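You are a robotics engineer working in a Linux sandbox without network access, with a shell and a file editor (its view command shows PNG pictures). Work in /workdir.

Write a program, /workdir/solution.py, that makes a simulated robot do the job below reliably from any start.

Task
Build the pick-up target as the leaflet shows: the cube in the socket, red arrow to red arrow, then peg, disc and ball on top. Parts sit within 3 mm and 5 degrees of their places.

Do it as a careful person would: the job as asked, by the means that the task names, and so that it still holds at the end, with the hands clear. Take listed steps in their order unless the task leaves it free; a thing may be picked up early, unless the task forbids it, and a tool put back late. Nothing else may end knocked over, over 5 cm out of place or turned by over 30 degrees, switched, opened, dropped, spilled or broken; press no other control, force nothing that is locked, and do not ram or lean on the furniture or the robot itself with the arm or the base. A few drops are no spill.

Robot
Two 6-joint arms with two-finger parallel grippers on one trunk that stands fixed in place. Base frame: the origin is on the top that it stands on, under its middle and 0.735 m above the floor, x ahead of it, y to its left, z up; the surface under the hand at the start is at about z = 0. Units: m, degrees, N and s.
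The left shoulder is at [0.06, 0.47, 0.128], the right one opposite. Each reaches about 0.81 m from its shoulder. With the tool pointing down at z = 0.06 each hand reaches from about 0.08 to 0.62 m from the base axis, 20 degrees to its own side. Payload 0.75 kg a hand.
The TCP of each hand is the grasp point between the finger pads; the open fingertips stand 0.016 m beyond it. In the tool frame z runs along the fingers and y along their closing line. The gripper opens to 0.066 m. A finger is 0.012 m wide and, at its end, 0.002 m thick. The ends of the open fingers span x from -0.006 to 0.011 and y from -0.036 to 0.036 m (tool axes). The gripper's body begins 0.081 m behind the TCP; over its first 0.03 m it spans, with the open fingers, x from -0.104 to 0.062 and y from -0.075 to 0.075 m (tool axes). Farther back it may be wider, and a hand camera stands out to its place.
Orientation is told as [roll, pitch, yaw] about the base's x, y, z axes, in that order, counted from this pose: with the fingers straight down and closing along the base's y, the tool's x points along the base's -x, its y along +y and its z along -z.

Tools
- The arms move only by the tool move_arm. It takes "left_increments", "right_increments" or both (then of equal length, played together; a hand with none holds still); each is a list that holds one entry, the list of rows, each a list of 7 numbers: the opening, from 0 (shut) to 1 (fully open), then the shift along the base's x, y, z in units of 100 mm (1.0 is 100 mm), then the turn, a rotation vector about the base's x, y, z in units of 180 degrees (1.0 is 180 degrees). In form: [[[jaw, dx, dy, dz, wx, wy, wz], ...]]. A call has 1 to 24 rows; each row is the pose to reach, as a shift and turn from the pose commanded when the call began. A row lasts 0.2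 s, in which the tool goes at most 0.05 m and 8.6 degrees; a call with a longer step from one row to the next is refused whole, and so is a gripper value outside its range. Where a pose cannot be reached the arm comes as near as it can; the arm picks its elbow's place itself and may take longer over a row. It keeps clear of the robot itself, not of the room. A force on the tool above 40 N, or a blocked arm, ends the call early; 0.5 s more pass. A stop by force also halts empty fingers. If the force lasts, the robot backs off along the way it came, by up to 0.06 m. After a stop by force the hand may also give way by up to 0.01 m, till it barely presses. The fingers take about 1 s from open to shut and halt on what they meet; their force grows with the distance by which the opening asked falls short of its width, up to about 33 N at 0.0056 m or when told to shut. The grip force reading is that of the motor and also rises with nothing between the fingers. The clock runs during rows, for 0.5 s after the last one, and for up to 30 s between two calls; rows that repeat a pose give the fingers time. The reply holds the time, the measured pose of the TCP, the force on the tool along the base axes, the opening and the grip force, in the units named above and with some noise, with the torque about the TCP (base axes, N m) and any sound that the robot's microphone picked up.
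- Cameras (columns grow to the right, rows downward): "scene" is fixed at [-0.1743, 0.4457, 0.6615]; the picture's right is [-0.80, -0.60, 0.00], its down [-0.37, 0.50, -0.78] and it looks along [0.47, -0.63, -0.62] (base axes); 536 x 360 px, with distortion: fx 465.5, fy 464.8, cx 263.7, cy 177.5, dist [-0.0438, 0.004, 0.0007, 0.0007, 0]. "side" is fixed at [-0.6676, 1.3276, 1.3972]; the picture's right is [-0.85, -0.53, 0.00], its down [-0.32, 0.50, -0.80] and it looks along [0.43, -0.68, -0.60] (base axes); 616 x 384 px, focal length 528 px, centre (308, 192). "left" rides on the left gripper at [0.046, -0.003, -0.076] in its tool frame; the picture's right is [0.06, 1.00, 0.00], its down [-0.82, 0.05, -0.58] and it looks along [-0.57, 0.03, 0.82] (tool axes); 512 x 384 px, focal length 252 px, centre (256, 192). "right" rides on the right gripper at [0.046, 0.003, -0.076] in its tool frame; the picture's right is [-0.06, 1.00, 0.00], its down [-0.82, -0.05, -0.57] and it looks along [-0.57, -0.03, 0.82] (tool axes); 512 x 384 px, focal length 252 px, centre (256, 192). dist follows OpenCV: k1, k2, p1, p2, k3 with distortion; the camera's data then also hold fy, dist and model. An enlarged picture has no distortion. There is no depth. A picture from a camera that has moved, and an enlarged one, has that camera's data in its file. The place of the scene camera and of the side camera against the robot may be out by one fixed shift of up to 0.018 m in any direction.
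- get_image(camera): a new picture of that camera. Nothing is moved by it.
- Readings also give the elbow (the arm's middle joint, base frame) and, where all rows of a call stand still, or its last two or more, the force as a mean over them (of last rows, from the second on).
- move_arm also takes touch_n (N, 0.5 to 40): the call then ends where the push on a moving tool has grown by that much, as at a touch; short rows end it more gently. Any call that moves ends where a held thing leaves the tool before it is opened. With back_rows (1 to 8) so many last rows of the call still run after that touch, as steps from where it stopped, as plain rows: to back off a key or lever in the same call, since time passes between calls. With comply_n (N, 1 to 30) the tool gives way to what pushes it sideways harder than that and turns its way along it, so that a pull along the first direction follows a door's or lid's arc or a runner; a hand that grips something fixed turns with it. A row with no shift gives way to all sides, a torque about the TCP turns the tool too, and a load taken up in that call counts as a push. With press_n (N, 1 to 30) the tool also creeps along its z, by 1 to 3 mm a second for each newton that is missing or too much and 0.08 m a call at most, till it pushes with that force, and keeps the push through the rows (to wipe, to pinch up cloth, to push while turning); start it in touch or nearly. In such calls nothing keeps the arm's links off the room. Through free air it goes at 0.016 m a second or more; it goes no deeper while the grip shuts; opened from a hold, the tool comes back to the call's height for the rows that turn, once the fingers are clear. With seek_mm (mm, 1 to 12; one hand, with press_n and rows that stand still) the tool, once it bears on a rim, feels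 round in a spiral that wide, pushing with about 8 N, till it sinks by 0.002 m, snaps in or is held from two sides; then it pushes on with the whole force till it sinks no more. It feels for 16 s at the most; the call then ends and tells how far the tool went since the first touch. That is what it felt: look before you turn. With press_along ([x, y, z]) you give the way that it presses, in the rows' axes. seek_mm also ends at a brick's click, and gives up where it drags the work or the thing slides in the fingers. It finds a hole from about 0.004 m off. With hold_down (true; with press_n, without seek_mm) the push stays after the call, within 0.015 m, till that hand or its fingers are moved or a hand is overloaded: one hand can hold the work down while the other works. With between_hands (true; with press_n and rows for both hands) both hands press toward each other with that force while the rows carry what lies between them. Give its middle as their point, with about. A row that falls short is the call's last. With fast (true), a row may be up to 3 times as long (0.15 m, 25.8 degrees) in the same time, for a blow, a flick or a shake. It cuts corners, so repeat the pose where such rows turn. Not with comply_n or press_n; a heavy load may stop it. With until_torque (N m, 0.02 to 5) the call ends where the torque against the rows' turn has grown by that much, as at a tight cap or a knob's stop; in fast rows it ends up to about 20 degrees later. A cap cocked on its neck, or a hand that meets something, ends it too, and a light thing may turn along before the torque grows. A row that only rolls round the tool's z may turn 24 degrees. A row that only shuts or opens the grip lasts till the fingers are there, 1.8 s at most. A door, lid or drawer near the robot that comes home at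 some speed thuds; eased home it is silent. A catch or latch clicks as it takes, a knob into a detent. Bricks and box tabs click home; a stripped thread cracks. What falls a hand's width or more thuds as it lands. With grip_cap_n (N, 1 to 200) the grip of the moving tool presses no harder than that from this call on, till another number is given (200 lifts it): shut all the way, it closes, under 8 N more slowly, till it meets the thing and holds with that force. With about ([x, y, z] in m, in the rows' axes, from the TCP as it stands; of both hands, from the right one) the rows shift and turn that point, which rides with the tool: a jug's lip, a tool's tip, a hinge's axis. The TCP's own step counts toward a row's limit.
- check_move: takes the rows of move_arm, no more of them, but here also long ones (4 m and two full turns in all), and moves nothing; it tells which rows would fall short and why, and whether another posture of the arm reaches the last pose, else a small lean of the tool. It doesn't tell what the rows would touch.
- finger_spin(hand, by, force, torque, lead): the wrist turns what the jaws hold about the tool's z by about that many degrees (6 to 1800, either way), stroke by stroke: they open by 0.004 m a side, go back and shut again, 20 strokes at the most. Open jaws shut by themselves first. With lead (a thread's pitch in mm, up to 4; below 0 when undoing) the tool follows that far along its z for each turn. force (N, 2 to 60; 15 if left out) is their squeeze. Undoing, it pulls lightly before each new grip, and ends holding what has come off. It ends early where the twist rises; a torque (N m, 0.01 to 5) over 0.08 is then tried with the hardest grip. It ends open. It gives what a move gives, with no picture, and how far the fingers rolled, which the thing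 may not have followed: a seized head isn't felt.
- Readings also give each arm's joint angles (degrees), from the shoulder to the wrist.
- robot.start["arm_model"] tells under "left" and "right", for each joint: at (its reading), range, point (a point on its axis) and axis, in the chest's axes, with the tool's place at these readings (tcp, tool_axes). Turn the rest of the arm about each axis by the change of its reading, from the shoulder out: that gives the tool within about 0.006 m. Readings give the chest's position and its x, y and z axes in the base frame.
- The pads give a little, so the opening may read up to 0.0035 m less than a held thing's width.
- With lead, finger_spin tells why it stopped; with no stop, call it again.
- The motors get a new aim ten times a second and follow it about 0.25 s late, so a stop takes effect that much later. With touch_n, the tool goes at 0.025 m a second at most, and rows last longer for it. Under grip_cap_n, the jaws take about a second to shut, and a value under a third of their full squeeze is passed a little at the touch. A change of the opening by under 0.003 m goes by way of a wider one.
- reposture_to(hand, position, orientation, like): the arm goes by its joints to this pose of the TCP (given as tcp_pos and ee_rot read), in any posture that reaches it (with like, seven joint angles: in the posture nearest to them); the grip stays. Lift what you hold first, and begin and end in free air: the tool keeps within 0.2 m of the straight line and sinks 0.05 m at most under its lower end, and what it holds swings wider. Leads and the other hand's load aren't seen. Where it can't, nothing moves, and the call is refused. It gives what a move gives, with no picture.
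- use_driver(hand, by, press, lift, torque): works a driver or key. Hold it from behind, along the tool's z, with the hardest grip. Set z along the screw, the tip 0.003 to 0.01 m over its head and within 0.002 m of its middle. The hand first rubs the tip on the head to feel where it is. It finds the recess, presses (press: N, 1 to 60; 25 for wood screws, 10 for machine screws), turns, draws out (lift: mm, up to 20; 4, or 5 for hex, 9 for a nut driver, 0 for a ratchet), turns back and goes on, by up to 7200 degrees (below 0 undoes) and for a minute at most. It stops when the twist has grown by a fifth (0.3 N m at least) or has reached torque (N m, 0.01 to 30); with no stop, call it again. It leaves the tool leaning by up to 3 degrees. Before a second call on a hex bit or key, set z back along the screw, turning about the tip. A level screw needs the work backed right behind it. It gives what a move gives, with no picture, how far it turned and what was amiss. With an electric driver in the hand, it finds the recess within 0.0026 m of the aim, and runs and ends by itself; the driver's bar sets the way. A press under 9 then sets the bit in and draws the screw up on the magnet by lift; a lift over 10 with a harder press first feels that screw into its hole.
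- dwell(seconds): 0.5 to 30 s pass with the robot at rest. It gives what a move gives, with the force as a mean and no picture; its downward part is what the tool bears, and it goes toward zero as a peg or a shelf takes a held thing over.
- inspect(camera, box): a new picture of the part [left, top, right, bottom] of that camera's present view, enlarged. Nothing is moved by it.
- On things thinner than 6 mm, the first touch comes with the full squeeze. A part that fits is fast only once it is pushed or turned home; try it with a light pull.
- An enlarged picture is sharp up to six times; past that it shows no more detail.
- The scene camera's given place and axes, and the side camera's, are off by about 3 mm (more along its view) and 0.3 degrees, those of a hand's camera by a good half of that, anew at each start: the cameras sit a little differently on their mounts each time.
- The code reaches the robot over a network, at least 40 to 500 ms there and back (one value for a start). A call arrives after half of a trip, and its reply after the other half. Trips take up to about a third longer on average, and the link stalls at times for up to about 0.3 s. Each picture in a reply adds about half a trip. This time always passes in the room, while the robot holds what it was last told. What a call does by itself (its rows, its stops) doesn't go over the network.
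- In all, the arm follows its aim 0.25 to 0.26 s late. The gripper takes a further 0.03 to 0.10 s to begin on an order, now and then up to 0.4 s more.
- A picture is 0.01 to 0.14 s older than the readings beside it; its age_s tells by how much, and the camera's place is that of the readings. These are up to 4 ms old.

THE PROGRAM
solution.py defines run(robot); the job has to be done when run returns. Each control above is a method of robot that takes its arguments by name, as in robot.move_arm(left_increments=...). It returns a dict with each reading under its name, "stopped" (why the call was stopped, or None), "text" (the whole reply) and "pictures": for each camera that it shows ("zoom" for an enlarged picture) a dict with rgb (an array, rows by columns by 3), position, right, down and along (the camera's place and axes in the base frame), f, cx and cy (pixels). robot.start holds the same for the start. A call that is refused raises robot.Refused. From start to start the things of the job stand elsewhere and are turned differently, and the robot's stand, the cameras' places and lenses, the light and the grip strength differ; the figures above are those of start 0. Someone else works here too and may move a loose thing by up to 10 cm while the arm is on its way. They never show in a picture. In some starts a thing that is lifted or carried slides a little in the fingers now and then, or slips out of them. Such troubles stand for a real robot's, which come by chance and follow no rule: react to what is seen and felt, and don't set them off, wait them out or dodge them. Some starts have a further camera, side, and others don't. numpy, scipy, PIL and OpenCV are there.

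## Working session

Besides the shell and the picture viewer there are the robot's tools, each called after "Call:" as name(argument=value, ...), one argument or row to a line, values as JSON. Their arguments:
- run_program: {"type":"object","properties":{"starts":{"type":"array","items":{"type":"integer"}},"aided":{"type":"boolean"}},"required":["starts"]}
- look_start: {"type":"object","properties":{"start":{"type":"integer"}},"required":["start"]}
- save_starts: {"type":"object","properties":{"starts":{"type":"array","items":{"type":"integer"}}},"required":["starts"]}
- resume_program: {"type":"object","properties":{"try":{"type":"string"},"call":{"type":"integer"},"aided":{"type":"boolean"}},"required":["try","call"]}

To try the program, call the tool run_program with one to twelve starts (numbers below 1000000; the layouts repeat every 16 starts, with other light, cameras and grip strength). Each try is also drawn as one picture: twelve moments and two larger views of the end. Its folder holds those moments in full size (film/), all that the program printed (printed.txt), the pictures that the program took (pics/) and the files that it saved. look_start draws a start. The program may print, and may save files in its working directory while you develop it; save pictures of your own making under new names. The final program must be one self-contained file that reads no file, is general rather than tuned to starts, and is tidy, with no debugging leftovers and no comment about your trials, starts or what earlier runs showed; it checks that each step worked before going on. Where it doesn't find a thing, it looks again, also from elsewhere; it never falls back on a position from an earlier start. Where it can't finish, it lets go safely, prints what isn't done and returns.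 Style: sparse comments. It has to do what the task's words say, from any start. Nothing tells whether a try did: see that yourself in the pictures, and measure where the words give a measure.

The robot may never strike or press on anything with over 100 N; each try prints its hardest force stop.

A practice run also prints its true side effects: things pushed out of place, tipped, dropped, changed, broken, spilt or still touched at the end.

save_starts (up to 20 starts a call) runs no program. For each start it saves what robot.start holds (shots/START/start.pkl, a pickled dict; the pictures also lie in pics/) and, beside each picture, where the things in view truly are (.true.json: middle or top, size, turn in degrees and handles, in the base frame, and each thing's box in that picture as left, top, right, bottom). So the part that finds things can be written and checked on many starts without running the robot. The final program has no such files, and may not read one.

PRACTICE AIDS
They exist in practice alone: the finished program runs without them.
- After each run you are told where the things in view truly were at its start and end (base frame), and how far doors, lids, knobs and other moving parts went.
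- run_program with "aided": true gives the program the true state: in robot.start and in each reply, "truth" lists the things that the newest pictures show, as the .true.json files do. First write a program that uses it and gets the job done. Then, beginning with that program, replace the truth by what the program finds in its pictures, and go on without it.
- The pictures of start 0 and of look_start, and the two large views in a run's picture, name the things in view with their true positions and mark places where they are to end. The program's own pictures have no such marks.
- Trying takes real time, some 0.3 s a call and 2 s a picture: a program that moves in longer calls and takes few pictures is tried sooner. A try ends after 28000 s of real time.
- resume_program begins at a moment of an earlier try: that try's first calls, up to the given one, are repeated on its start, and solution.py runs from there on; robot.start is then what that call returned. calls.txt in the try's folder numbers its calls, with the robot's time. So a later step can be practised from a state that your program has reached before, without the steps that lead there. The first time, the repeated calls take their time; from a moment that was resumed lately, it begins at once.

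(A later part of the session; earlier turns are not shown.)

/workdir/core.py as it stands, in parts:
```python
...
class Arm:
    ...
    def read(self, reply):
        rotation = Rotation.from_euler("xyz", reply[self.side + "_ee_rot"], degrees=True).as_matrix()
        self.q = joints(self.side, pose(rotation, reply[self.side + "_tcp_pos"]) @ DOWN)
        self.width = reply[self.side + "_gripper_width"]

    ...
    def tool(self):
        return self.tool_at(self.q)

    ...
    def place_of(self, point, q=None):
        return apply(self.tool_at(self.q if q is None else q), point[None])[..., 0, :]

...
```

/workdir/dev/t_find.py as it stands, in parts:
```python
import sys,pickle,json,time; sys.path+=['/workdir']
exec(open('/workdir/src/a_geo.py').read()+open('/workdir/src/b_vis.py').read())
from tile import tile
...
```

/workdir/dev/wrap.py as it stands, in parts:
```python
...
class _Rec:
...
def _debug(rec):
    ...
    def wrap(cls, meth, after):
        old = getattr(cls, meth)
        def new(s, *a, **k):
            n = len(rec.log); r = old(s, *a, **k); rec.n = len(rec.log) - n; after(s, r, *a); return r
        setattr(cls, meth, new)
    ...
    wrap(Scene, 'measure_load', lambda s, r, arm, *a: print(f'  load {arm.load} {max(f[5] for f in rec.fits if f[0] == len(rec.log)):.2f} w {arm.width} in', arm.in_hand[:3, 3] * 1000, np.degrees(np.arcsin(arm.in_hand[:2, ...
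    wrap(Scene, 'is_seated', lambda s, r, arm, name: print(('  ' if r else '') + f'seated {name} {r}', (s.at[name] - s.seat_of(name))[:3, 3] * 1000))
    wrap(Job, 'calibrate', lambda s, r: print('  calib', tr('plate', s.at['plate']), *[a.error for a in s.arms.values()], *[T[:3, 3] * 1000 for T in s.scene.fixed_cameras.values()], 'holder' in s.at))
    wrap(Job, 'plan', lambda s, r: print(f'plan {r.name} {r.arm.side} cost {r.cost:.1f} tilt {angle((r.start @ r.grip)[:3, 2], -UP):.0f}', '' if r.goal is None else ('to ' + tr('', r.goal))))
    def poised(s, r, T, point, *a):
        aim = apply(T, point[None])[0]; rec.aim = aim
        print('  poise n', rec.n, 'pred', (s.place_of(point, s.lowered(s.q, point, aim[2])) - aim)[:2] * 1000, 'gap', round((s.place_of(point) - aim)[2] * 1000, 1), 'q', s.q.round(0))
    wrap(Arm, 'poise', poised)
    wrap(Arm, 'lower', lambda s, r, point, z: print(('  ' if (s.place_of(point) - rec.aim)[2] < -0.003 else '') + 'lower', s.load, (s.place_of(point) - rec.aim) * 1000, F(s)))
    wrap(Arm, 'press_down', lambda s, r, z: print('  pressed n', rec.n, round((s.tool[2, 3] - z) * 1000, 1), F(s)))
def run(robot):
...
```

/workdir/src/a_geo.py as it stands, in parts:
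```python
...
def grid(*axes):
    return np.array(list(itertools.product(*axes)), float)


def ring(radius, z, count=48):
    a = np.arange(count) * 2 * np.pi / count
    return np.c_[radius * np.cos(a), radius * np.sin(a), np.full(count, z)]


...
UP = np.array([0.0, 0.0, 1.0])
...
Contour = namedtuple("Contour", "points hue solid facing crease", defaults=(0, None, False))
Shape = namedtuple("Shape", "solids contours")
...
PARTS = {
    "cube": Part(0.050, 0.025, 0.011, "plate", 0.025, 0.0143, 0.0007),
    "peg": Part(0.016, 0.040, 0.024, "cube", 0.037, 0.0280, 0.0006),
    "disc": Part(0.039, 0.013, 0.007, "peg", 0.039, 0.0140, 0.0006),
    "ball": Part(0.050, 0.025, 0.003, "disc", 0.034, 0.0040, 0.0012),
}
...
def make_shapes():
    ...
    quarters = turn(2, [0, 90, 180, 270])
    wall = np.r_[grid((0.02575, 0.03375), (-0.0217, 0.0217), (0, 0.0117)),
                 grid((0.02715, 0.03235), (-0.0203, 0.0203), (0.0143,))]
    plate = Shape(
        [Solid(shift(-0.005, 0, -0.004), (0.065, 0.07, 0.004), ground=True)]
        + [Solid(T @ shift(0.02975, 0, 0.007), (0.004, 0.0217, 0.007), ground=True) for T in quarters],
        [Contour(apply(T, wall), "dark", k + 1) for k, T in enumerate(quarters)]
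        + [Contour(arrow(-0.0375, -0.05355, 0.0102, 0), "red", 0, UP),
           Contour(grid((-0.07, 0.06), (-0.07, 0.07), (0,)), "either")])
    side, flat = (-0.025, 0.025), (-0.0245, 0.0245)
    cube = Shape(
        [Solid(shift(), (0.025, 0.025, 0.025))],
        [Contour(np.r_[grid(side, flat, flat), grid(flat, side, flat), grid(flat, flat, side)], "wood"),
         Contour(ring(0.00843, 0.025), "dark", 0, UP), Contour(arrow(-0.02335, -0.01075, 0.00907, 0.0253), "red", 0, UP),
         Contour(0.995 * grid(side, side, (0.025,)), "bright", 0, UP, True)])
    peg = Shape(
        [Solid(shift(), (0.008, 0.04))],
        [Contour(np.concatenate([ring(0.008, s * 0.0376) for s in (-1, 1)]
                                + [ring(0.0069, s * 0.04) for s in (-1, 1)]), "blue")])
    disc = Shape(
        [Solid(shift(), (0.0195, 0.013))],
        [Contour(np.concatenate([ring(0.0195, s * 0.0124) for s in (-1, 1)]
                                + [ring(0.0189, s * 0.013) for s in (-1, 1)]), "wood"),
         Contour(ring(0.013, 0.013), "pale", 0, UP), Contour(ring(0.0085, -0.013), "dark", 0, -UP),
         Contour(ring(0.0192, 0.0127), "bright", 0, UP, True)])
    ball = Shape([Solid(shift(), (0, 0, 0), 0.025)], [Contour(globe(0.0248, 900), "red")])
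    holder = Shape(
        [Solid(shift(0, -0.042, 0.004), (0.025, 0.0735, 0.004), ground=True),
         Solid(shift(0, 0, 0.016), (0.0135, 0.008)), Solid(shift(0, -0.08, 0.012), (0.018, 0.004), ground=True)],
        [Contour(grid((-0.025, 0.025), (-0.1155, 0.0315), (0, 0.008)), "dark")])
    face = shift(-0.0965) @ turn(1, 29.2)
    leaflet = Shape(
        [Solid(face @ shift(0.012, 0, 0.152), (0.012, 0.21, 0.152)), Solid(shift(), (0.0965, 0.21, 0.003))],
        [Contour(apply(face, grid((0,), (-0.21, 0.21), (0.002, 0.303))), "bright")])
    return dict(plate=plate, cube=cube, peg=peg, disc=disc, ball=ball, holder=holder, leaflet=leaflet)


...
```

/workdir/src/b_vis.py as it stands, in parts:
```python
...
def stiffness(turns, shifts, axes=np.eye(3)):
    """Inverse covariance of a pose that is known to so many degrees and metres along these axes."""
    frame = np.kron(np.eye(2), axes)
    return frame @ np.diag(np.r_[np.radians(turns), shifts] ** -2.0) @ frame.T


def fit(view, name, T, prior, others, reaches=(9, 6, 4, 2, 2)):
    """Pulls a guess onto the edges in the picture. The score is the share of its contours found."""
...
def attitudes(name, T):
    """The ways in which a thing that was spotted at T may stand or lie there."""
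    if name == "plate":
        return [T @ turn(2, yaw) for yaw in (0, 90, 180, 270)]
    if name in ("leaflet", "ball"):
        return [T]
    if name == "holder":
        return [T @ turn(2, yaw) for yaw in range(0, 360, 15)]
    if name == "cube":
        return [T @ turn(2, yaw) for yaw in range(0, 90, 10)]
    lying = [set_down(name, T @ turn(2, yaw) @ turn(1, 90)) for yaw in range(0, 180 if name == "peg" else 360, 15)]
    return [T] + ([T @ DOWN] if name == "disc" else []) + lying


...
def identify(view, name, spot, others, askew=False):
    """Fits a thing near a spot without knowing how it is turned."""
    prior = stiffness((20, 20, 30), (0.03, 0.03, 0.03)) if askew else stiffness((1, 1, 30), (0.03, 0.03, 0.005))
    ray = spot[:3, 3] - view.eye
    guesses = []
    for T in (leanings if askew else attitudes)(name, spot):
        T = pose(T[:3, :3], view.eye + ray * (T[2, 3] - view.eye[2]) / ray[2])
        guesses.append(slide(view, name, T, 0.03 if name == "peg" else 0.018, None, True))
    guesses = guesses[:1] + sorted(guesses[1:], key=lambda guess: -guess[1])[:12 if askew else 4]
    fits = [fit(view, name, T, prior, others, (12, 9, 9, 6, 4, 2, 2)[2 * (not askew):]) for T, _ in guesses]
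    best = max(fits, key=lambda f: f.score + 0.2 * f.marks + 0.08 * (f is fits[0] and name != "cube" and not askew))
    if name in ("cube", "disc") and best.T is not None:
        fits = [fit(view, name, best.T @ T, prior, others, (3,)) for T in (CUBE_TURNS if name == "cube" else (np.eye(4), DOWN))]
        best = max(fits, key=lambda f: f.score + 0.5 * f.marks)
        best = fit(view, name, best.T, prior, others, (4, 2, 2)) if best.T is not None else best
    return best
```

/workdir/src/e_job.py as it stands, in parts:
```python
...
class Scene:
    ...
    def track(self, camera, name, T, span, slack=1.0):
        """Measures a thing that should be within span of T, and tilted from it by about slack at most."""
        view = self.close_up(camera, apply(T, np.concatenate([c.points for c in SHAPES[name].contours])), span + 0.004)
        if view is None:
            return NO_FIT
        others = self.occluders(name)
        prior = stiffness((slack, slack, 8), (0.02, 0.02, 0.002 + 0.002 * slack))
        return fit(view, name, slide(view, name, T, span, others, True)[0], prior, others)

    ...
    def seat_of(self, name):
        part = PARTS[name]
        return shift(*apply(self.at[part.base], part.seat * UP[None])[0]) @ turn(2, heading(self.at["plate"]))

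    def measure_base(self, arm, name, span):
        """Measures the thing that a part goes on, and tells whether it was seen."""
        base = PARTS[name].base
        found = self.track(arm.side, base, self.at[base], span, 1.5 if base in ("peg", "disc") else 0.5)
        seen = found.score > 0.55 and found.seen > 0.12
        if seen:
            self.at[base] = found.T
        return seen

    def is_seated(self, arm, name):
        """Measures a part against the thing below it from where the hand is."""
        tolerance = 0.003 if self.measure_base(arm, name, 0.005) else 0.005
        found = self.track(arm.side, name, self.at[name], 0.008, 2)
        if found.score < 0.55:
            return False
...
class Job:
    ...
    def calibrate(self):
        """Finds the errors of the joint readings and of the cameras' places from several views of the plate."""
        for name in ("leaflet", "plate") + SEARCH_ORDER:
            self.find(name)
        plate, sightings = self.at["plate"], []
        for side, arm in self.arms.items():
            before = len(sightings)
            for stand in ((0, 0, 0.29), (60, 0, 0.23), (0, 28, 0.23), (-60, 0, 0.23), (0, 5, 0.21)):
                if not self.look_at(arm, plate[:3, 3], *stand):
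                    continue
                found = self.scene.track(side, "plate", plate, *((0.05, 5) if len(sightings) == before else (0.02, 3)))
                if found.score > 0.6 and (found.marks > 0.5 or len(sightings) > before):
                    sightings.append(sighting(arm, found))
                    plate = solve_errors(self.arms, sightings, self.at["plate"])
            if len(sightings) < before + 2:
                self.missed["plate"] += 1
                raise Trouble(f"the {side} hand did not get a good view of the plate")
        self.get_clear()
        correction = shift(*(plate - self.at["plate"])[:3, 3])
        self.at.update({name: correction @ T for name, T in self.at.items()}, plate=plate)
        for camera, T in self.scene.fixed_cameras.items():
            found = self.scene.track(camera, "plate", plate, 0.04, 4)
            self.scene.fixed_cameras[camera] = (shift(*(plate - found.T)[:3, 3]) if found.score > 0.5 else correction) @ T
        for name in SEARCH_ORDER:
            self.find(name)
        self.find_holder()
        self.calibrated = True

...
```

```bash
cd /workdir && python3 - <<'EOF'
p='/workdir/src/a_geo.py'; s=open(p).read()
s=s.replace('''Contour(grid((-0.07, 0.06), (-0.07, 0.07), (0,)), "either")])''','''Contour(grid((-0.07, 0.06), (-0.07, 0.07), (0,)), "either", 0, UP)])''')
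s=s.replace('''    disc = Shape(
''','''    peg_in_holder = Shape(
        peg.solids, [Contour(np.r_[ring(0.008, -0.024), ring(0.008, 0.0376), ring(0.0069, 0.04)], "blue")])
    disc = Shape(
''')
s=s.replace("    return dict(plate=plate, cube=cube, peg=peg, disc=disc, ball=ball, holder=holder, leaflet=leaflet)",
"    return dict(plate=plate, cube=cube, peg=peg, peg_in_holder=peg_in_holder, disc=disc, ball=ball, holder=holder,\n                leaflet=leaflet)")
open(p,'w').write(s)
p='/workdir/src/b_vis.py'; s=open(p).read()
s=s.replace('''    if name in ("leaflet", "ball"):
        return [T]''','''    if name in ("leaflet", "ball", "peg_in_holder"):
        return [T]''')
s=s.replace('0.03 if name == "peg" else 0.018','0.03 if name.startswith("peg") else 0.018')
s=s.replace("f.score + 0.2 * f.marks + 0.08","f.score + 0.3 * f.marks + 0.08")
s=s.replace('''        best = fit(view, name, best.T, prior, others, (4, 2, 2)) if best.T is not None else best
    return best
''','''        best = fit(view, name, best.T, prior, others, (4, 2, 2)) if best.T is not None else best
    if name == "peg" and not askew:
        best = max(best, identify(view, "peg_in_holder", spot, others), key=lambda f: f.score)
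    return best
''')
open(p,'w').write(s)
p='/workdir/src/e_job.py'; s=open(p).read()
s=s.replace("if found.score > 0.6 and (found.marks > 0.5 or len(sightings) > before):","if found.score > 0.6:")
s=s.replace("prior = stiffness((slack, slack, 8), (0.02, 0.02, 0.002 + 0.002 * slack))","prior = stiffness((slack, slack, 8), np.minimum((0.02, 0.02, 0.002 + 0.002 * slack), 1.5 * span))")
s=s.replace('''        base = PARTS[name].base
        found = self.track(arm.side, base, self.at[base], span, 1.5 if base in ("peg", "disc") else 0.5)
        seen = found.score > 0.55 and found.seen > 0.12
        if seen:
            self.at[base] = found.T
        return seen
''','''        base = PARTS[name].base
        if base == "peg" and self.measure_base(arm, "peg", span):
            # Little of the peg shows below the disc, so the cube has to tell where it stands.
            found = self.track(arm.side, "peg", self.seat_of("peg"), 0.0003, 0.4)
            self.at["peg"] = found.T if found.score > 0.7 else self.seat_of("peg")
            return True
        found = self.track(arm.side, base, self.at[base], span, 0.5)
        seen = found.score > 0.55 and found.seen > 0.15
        if seen:
            self.at[base] = found.T
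        return seen
''')
open(p,'w').write(s)
p='/workdir/dev/wrap.py'; s=open(p).read()
s=s.replace("(s.place_of(point) - rec.aim)[2] < -0.003 else","(s.place_of(point) - rec.aim)[2] < -0.003 or s.load == 'ball' else")
s=s.replace("rec.aim = aim\n","rec.aim = aim; rec.point = point\n")
s=s.replace("round((s.tool[2, 3] - z) * 1000, 1), F(s)))","round((s.tool[2, 3] - z) * 1000, 1), F(s), s.load, 'off', (s.place_of(rec.point) - rec.aim)[:2] @ s.tool[:2, :2] * 1000 if hasattr(rec, 'aim') else ''))")
open(p,'w').write(s)
EOF
./mk.sh
```

```text
(no output)
```

Call:
run_program(
  starts=[0,1,2,5,6,7,10,11,12,14,15,4],
  aided=true,
)

```text
start 0: the program ran to its end; ended at 249 s after 185 calls; force stops 0; side effects: none; picture: runs/014_start0/film.png
truly, at the start (base frame, m): drilled cube middle [0.341, -0.151, 0.025], turned 102.0 degrees; round peg middle [0.255, -0.212, 0.048], turned 90.0 degrees; cup disc middle [0.126, 0.076, 0.013], turned 90.0 degrees; hard ball middle [0.258, -0.153, 0.025], turned -176.0 degrees; leaflet middle [0.496, -0.056, 0.133], turned -93.0 degrees; tennis ball middle [0.565, -0.45, 0.033], turned -90.0 degrees; clipboard middle [0.365, -0.57, 0.009], turned -93.0 degrees
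truly, at the end (base frame, m): drilled cube middle [0.245, -0.05, 0.033], turned -90.0 degrees; round peg middle [0.245, -0.05, 0.07], turned 104.0 degrees; cup disc middle [0.245, -0.049, 0.109], turned 96.0 degrees; hard ball middle [0.245, -0.049, 0.143], turned -161.0 degrees; clipboard middle [0.365, -0.57, 0.009], turned -93.0 degrees; camera middle [0.535, 0.45, 0.044], turned -65.0 degrees; tennis ball middle [0.565, -0.45, 0.033], turned -90.0 degrees; leaflet middle [0.496, -0.056, 0.133], turned -93.0 degrees
[54] plan cube right cost 0.4 tilt 8 
[86] plan peg right cost 0.0 tilt 8 
[106] lower peg [-0.12  2.05  0.38] [-3.1 -7.9  5.4]
[125] plan disc right cost 0.0 tilt 8 
[161] plan ball right cost 0.3 tilt 8 
[185] Cube, peg, disc and ball sit in their places.
[185] cpu 16 sim 248.4

start 1: the program ran to its end; ended at 230 s after 175 calls; force stops 0; side effects: none; picture: runs/014_start1/film.png
truly, at the start (base frame, m): drilled cube middle [0.16, 0.293, 0.025], turned -87.0 degrees; round peg middle [0.205, -0.162, 0.048], turned 90.0 degrees; cup disc middle [0.165, 0.143, 0.013], turned 131.0 degrees; hard ball middle [0.226, -0.066, 0.033], turned 145.0 degrees; leaflet middle [0.437, -0.08, 0.133], turned -94.0 degrees; tennis ball middle [0.515, -0.4, 0.033], turned -90.0 degrees; camera middle [0.485, 0.5, 0.044], turned -65.0 degrees
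truly, at the end (base frame, m): drilled cube middle [0.195, 0.0, 0.033], turned -90.0 degrees; round peg middle [0.195, 0.0, 0.07], turned 110.0 degrees; cup disc middle [0.196, 0.0, 0.109], turned 132.0 degrees; hard ball middle [0.196, 0.0, 0.143], turned 145.0 degrees; camera middle [0.485, 0.5, 0.044], turned -65.0 degrees; clipboard middle [0.315, -0.52, 0.009], turned -93.0 degrees; tennis ball middle [0.515, -0.4, 0.033], turned -90.0 degrees; leaflet middle [0.437, -0.08, 0.133], turned -94.0 degrees
[56] plan cube left cost 0.1 tilt 8 
[88] plan peg right cost 0.0 tilt 8 
[121] plan disc left cost 0.0 tilt 8 
[151] plan ball right cost 0.5 tilt 22 
[175] Cube, peg, disc and ball sit in their places.
[175] cpu 16 sim 229.5

start 2: the program ran to its end; ended at 284 s after 231 calls; force stops 0; side effects: none; picture: runs/014_start2/film.png
truly, at the start (base frame, m): drilled cube middle [0.314, 0.329, 0.025], turned 127.0 degrees; round peg middle [0.255, -0.212, 0.048], turned 90.0 degrees; cup disc middle [0.135, 0.183, 0.013], turned -22.0 degrees; hard ball middle [0.333, -0.235, 0.025], turned -139.0 degrees; leaflet middle [0.466, 0.058, 0.133], turned -89.0 degrees; tennis ball middle [0.565, -0.45, 0.033], turned -90.0 degrees
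truly, at the end (base frame, m): drilled cube middle [0.245, -0.05, 0.033], turned -90.0 degrees; round peg middle [0.245, -0.05, 0.07], turned 112.0 degrees; cup disc middle [0.245, -0.05, 0.109], turned -26.0 degrees; hard ball middle [0.245, -0.05, 0.143], turned -109.0 degrees; clipboard middle [0.365, -0.57, 0.009], turned -93.0 degrees; camera middle [0.535, 0.45, 0.044], turned -65.0 degrees; tennis ball middle [0.565, -0.45, 0.033], turned -90.0 degrees; leaflet middle [0.466, 0.058, 0.133], turned -89.0 degrees
[65] plan cube left cost 0.6 tilt 8 
[69] The cube is not where it was; looking again
[76] plan cube left cost 0.6 tilt 8 
[86] The cube is not where it was; looking again
[93] plan cube left cost 0.6 tilt 8 
[112] lower cube [ 1.93 -2.45  1.59] [-4.2 10.2  6.2]
[134] plan peg right cost 0.1 tilt 8 
[157] lower peg [1.27 2.89 1.21] [-2.2 -3.  10.6]
[176] plan disc left cost 0.1 tilt 8 
[207] plan ball right cost 0.3 tilt 0 
[231] Cube, peg, disc and ball sit in their places.
[231] cpu 17 sim 284.0

start 5: the program ran to its end; ended at 248 s after 185 calls; force stops 0; side effects: none; picture: runs/014_start5/film.png
truly, at the start (base frame, m): drilled cube middle [0.284, 0.254, 0.025], turned 102.0 degrees; round peg middle [0.255, -0.212, 0.048], turned 90.0 degrees; cup disc middle [0.129, -0.065, 0.013], turned 157.0 degrees; hard ball middle [0.187, -0.337, 0.025], turned -62.0 degrees; leaflet middle [0.429, -0.13, 0.133], turned -80.0 degrees; tennis ball middle [0.565, -0.45, 0.033], turned -90.0 degrees; clipboard middle [0.365, -0.57, 0.009], turned -93.0 degrees
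truly, at the end (base frame, m): drilled cube middle [0.245, -0.05, 0.033], turned -90.0 degrees; round peg middle [0.246, -0.05, 0.07], turned 100.0 degrees; cup disc middle [0.245, -0.05, 0.109], turned 147.0 degrees; hard ball middle [0.245, -0.05, 0.143], turned -32.0 degrees; clipboard middle [0.365, -0.57, 0.009], turned -93.0 degrees; camera middle [0.535, 0.45, 0.044], turned -65.0 degrees; tennis ball middle [0.565, -0.45, 0.033], turned -90.0 degrees; leaflet middle [0.429, -0.13, 0.133], turned -80.0 degrees
[53] plan cube left cost 0.5 tilt 8 
[77] lower cube [ 0.65 -0.35 -0.02] [-3.9 10.9  7.6]
[96] plan peg right cost 0.0 tilt 8 
[127] plan disc right cost 0.0 tilt 8 
[159] plan ball right cost 0.2 tilt 0 
[185] Cube, peg, disc and ball sit in their places.
[185] cpu 15 sim 247.4

start 6: the program ran to its end; ended at 223 s after 168 calls; force stops 0; side effects: none; picture: runs/014_start6/film.png
truly, at the start (base frame, m): drilled cube middle [0.274, 0.252, 0.025], turned 66.0 degrees; round peg middle [0.205, -0.262, 0.048], turned 90.0 degrees; cup disc middle [0.272, -0.206, 0.013], turned -20.0 degrees; hard ball middle [0.173, -0.188, 0.025], turned 11.0 degrees; leaflet middle [0.441, -0.18, 0.133], turned -92.0 degrees; tennis ball middle [0.515, -0.5, 0.033], turned -90.0 degrees; clipboard middle [0.315, -0.62, 0.009], turned -93.0 degrees
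truly, at the end (base frame, m): drilled cube middle [0.195, -0.099, 0.033], turned -90.0 degrees; round peg middle [0.195, -0.1, 0.07], turned 100.0 degrees; cup disc middle [0.195, -0.099, 0.109], turned 6.0 degrees; hard ball middle [0.195, -0.099, 0.143], turned -32.0 degrees; camera middle [0.485, 0.4, 0.044], turned -65.0 degrees; tennis ball middle [0.515, -0.5, 0.033], turned -90.0 degrees; clipboard middle [0.315, -0.62, 0.009], turned -93.0 degrees; leaflet middle [0.441, -0.18, 0.133], turned -92.0 degrees
[54] plan cube left cost 0.6 tilt 8 
[85] plan peg right cost 0.0 tilt 8 
[114] plan disc right cost 0.0 tilt 8 
[144] plan ball right cost 0.5 tilt 8 
[168] Cube, peg, disc and ball sit in their places.
[168] cpu 15 sim 222.7

start 7: the program ran to its end; ended at 244 s after 191 calls; force stops 0; side effects: none; picture: runs/014_start7/film.png
truly, at the start (base frame, m): drilled cube middle [0.078, 0.188, 0.025], turned 66.0 degrees; round peg middle [0.205, -0.112, 0.048], turned 90.0 degrees; cup disc middle [0.202, 0.285, 0.013], turned -112.0 degrees; hard ball middle [0.119, -0.091, 0.025], turned 137.0 degrees; leaflet middle [0.417, 0.147, 0.133], turned -85.0 degrees; tennis ball middle [0.515, -0.35, 0.033], turned -90.0 degrees; camera middle [0.485, 0.55, 0.044], turned -65.0 degrees
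truly, at the end (base frame, m): drilled cube middle [0.195, 0.05, 0.033], turned -90.0 degrees; round peg middle [0.195, 0.049, 0.07], turned 100.0 degrees; cup disc middle [0.195, 0.05, 0.109], turned -126.0 degrees; hard ball middle [0.195, 0.05, 0.143], turned 137.0 degrees; clipboard middle [0.315, -0.47, 0.009], turned -93.0 degrees; camera middle [0.485, 0.55, 0.044], turned -65.0 degrees; tennis ball middle [0.515, -0.35, 0.033], turned -90.0 degrees; leaflet middle [0.417, 0.147, 0.133], turned -85.0 degrees
[58] plan cube left cost 0.5 tilt 8 
[89] plan peg right cost 0.0 tilt 8 
[121] plan disc left cost 0.0 tilt 8 
[129] The disc is not where it was; looking again
[133] plan disc left cost 0.0 tilt 8 
[165] plan ball left cost 0.3 tilt 8 
[191] Cube, peg, disc and ball sit in their places.
[191] cpu 16 sim 243.9

start 10: the program ran to its end; ended at 221 s after 201 calls; force stops 0; side effects: none; picture: runs/014_start10/film.png
truly, at the start (base frame, m): drilled cube middle [0.278, 0.144, 0.025], turned 174.0 degrees; round peg middle [0.205, -0.212, 0.048], turned 90.0 degrees; cup disc middle [0.183, 0.132, 0.013], turned -136.0 degrees; hard ball middle [0.292, -0.248, 0.025], turned -149.0 degrees; leaflet middle [0.461, -0.025, 0.133], turned -89.0 degrees; tennis ball middle [0.515, -0.45, 0.033], turned -90.0 degrees; clipboard middle [0.315, -0.57, 0.009], turned -93.0 degrees; camera middle [0.485, 0.45, 0.044], turned -65.0 degrees
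truly, at the end (base frame, m): drilled cube middle [0.195, -0.05, 0.033], turned -90.0 degrees; round peg middle [0.195, -0.05, 0.07], turned 107.0 degrees; cup disc middle [0.195, -0.049, 0.109], turned -145.0 degrees; hard ball middle [0.194, -0.049, 0.143], turned -119.0 degrees; camera middle [0.485, 0.45, 0.044], turned -65.0 degrees; tennis ball middle [0.515, -0.45, 0.033], turned -90.0 degrees; clipboard middle [0.315, -0.57, 0.009], turned -93.0 degrees
[53] plan cube left cost 0.2 tilt 8 
[74] lower cube [ 0.53 -2.86  1.48] [-0.1 -2.4 10.1]
[82] lower cube [ 0.68 -2.75  1.54] [-2.4 12.2  7.2]
[100] plan peg right cost 0.0 tilt 8 
[131] plan disc left cost 0.0 tilt 8 
[157] lower disc [-0.63 -0.97 -2.01] [-1.3  4.1  2.2]
[175] plan ball right cost 0.2 tilt 0 
[201] Cube, peg, disc and ball sit in their places.
[201] cpu 14 sim 220.8

start 11: the program ran to its end; ended at 243 s after 171 calls; force stops 0; side effects: none; picture: runs/014_start11/film.png
truly, at the start (base frame, m): drilled cube middle [0.337, -0.117, 0.025], turned -163.0 degrees; round peg middle [0.255, -0.262, 0.048], turned 90.0 degrees; cup disc middle [0.244, -0.006, 0.013], turned 55.0 degrees; hard ball middle [0.235, -0.418, 0.025], turned 88.0 degrees; leaflet middle [0.486, -0.112, 0.133], turned -92.0 degrees
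truly, at the end (base frame, m): drilled cube middle [0.245, -0.1, 0.033], turned -90.0 degrees; round peg middle [0.245, -0.101, 0.07], turned 102.0 degrees; cup disc middle [0.245, -0.1, 0.109], turned 50.0 degrees; hard ball middle [0.245, -0.1, 0.143], turned 147.0 degrees; camera middle [0.535, 0.4, 0.044], turned -65.0 degrees; clipboard middle [0.365, -0.62, 0.009], turned -93.0 degrees; tennis ball middle [0.565, -0.5, 0.033], turned -90.0 degrees; leaflet middle [0.486, -0.112, 0.133], turned -92.0 degrees
[53] plan cube right cost 0.1 tilt 8 
[82] plan peg right cost 0.0 tilt 8 
[113] plan disc right cost 0.0 tilt 8 
[146] plan ball right cost 0.2 tilt 0 
[171] Cube, peg, disc and ball sit in their places.
[171] cpu 15 sim 242.2

start 12: the program ran to its end; ended at 109 s after 80 calls; force stops 0; side effects: tg cube is still touched; picture: runs/014_start12/film.png
truly, at the start (base frame, m): drilled cube middle [0.29, 0.007, 0.025], turned -170.0 degrees; round peg middle [0.305, -0.262, 0.048], turned 90.0 degrees; cup disc middle [0.256, 0.253, 0.013], turned -92.0 degrees; hard ball middle [0.236, -0.083, 0.033], turned 41.0 degrees; leaflet middle [0.464, -0.092, 0.133], turned -96.0 degrees; tennis ball middle [0.615, -0.5, 0.033], turned -90.0 degrees; clipboard middle [0.415, -0.62, 0.009], turned -93.0 degrees
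truly, at the end (base frame, m): drilled cube middle [0.201, 0.059, 0.025], turned -29.0 degrees; round peg middle [0.305, -0.262, 0.048], turned 90.0 degrees; cup disc middle [0.256, 0.253, 0.013], turned -92.0 degrees; hard ball middle [0.236, -0.083, 0.033], turned 41.0 degrees; clipboard middle [0.415, -0.62, 0.009], turned -93.0 degrees; tennis ball middle [0.615, -0.5, 0.033], turned -90.0 degrees; leaflet middle [0.464, -0.092, 0.133], turned -96.0 degrees
[53] plan cube right cost 0.4 tilt 8 
[58] The cube is not where it was; looking again
[64] plan cube left cost 4.0 tilt 0 to [190.    57.93  25.  ] tilt 0.0 hd 60.0
[80] Traceback (most recent call last):
  File "solution.py", line 1529, in run
    _run(rec)
    ~~~~^^^^^
  File "solution.py", line 1463, in run
    if job.work():
       ~~~~~~~~^^
  File "solution.py", line 1444, in work
    self.advance()
    ~~~~~~~~~~~~^^
  File "solution.py", line 1427, in advance
    self.set_aside(arm, [move.goal])
    ~~~~~~~~~~~~~~^^^^^^^^^^^^^^^^^^
  File "solution.py", line 1395, in set_aside
    arm.press_down(stand[2, 3])
    ~~~~~~~~~~~~~~^^^^^^^^^^^^^
  File "solution.py", line 1511, in new
    n = len(rec.log); r = old(s, *a, **k); rec.n = len(rec.log) - n; after(s, r, *a); return r
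                                                                     ~~~~~^^^^^^^^^^
  File "solution.py", line 1525, in <lambda>
    wrap(Arm, 'press_down', lambda s, r, z: print('  pressed n', rec.n, round((s.tool[2, 3] - z) * 1000, 1), F(s), s.load, 'off', (s.place_of(rec.point) - rec.aim)[:2] @ s.tool[:2, :2] * 1000 if hasattr(rec, 'aim') else ''))
                                                                                                                                   ~~~~~~~~~~^^^^^^^^^^^
  File "solution.py", line 666, in place_of
    return apply(self.tool_at(self.q if q is None else q), point[None])[..., 0, :]
                                                           ~~~~~^^^^^^
TypeError: 'function' object is not subscriptable

[80] cpu 13 sim 108.8

start 14: the program ran to its end; ended at 214 s after 188 calls; force stops 0; side effects: none; picture: runs/014_start14/film.png
truly, at the start (base frame, m): drilled cube middle [0.345, -0.045, 0.025], turned -25.0 degrees; round peg middle [0.255, -0.112, 0.048], turned 90.0 degrees; cup disc middle [0.306, 0.2, 0.013], turned 46.0 degrees; hard ball middle [0.387, -0.192, 0.025], turned -60.0 degrees; leaflet middle [0.502, 0.065, 0.133], turned -90.0 degrees; tennis ball middle [0.565, -0.35, 0.033], turned -90.0 degrees; clipboard middle [0.365, -0.47, 0.009], turned -93.0 degrees
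truly, at the end (base frame, m): drilled cube middle [0.245, 0.05, 0.033], turned -90.0 degrees; round peg middle [0.245, 0.05, 0.07], turned 96.0 degrees; cup disc middle [0.245, 0.05, 0.109], turned 20.0 degrees; hard ball middle [0.245, 0.05, 0.143], turned -74.0 degrees; clipboard middle [0.365, -0.47, 0.009], turned -93.0 degrees; camera middle [0.535, 0.55, 0.044], turned -65.0 degrees; tennis ball middle [0.565, -0.35, 0.033], turned -90.0 degrees; leaflet middle [0.502, 0.065, 0.133], turned -90.0 degrees
[53] plan cube right cost 0.3 tilt 8 
[58] The cube is not where it was; looking again
[64] plan cube left cost 0.8 tilt 15 
[83] lower cube [ 1.5  -0.63  0.48] [-5.4 12.  10.6]
[101] plan peg right cost 0.1 tilt 8 
[132] plan disc left cost 0.0 tilt 8 
[163] plan ball right cost 0.6 tilt 8 
[188] Cube, peg, disc and ball sit in their places.
[188] cpu 15 sim 213.7

start 15: the program ran to its end; ended at 254 s after 191 calls; force stops 0; side effects: none; picture: runs/014_start15/film.png
truly, at the start (base frame, m): drilled cube middle [0.264, 0.214, 0.025], turned -39.0 degrees; round peg middle [0.305, -0.062, 0.048], turned 90.0 degrees; cup disc middle [0.074, 0.199, 0.013], turned 53.0 degrees; hard ball middle [0.344, -0.189, 0.025], turned 55.0 degrees; leaflet middle [0.471, 0.123, 0.133], turned -86.0 degrees
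truly, at the end (base frame, m): drilled cube middle [0.295, 0.1, 0.033], turned -90.0 degrees; round peg middle [0.295, 0.1, 0.07], turned 109.0 degrees; cup disc middle [0.296, 0.1, 0.109], turned 89.0 degrees; hard ball middle [0.296, 0.1, 0.143], turned 55.0 degrees; clipboard middle [0.415, -0.42, 0.009], turned -93.0 degrees; camera middle [0.585, 0.6, 0.044], turned -65.0 degrees; tennis ball middle [0.615, -0.3, 0.033], turned -90.0 degrees; leaflet middle [0.471, 0.123, 0.133], turned -86.0 degrees
[53] plan cube left cost 0.1 tilt 8 
[61] The cube is not where it was; looking again
[66] plan cube left cost 0.1 tilt 8 
[96] plan peg left cost 0.3 tilt 15 
[125] plan disc left cost 0.1 tilt 8 
[156] plan ball right cost 1.1 tilt 0 
[191] Cube, peg, disc and ball sit in their places.
[191] cpu 16 sim 253.5

start 4: the program ran to its end; ended at 267 s after 192 calls; force stops 0; side effects: none; picture: runs/014_start4/film.png
truly, at the start (base frame, m): drilled cube middle [0.135, -0.026, 0.025], turned -139.0 degrees; round peg middle [0.255, -0.212, 0.048], turned 90.0 degrees; cup disc middle [0.273, -0.139, 0.013], turned -78.0 degrees; hard ball middle [0.327, -0.009, 0.025], turned -14.0 degrees; leaflet middle [0.5, -0.064, 0.133], turned -94.0 degrees
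truly, at the end (base frame, m): drilled cube middle [0.245, -0.049, 0.033], turned -90.0 degrees; round peg middle [0.245, -0.05, 0.07], turned 109.0 degrees; cup disc middle [0.245, -0.05, 0.109], turned -77.0 degrees; hard ball middle [0.245, -0.05, 0.143], turned -14.0 degrees; clipboard middle [0.365, -0.57, 0.009], turned -93.0 degrees; camera middle [0.535, 0.45, 0.044], turned -65.0 degrees; tennis ball middle [0.565, -0.45, 0.033], turned -90.0 degrees; leaflet middle [0.5, -0.064, 0.133], turned -94.0 degrees
[53] plan cube left cost 0.1 tilt 8 
[58] The cube is not where it was; looking again
[64] plan cube right cost 0.6 tilt 8 
[94] plan peg right cost 0.0 tilt 8 
[125] plan disc right cost 0.1 tilt 8 
[148] lower disc [ 0.77  2.08 -2.33] [-1.9 -6.9  3.2]
[166] plan ball right cost 0.3 tilt 0 
[192] Cube, peg, disc and ball sit in their places.
[192] cpu 17 sim 266.1
```

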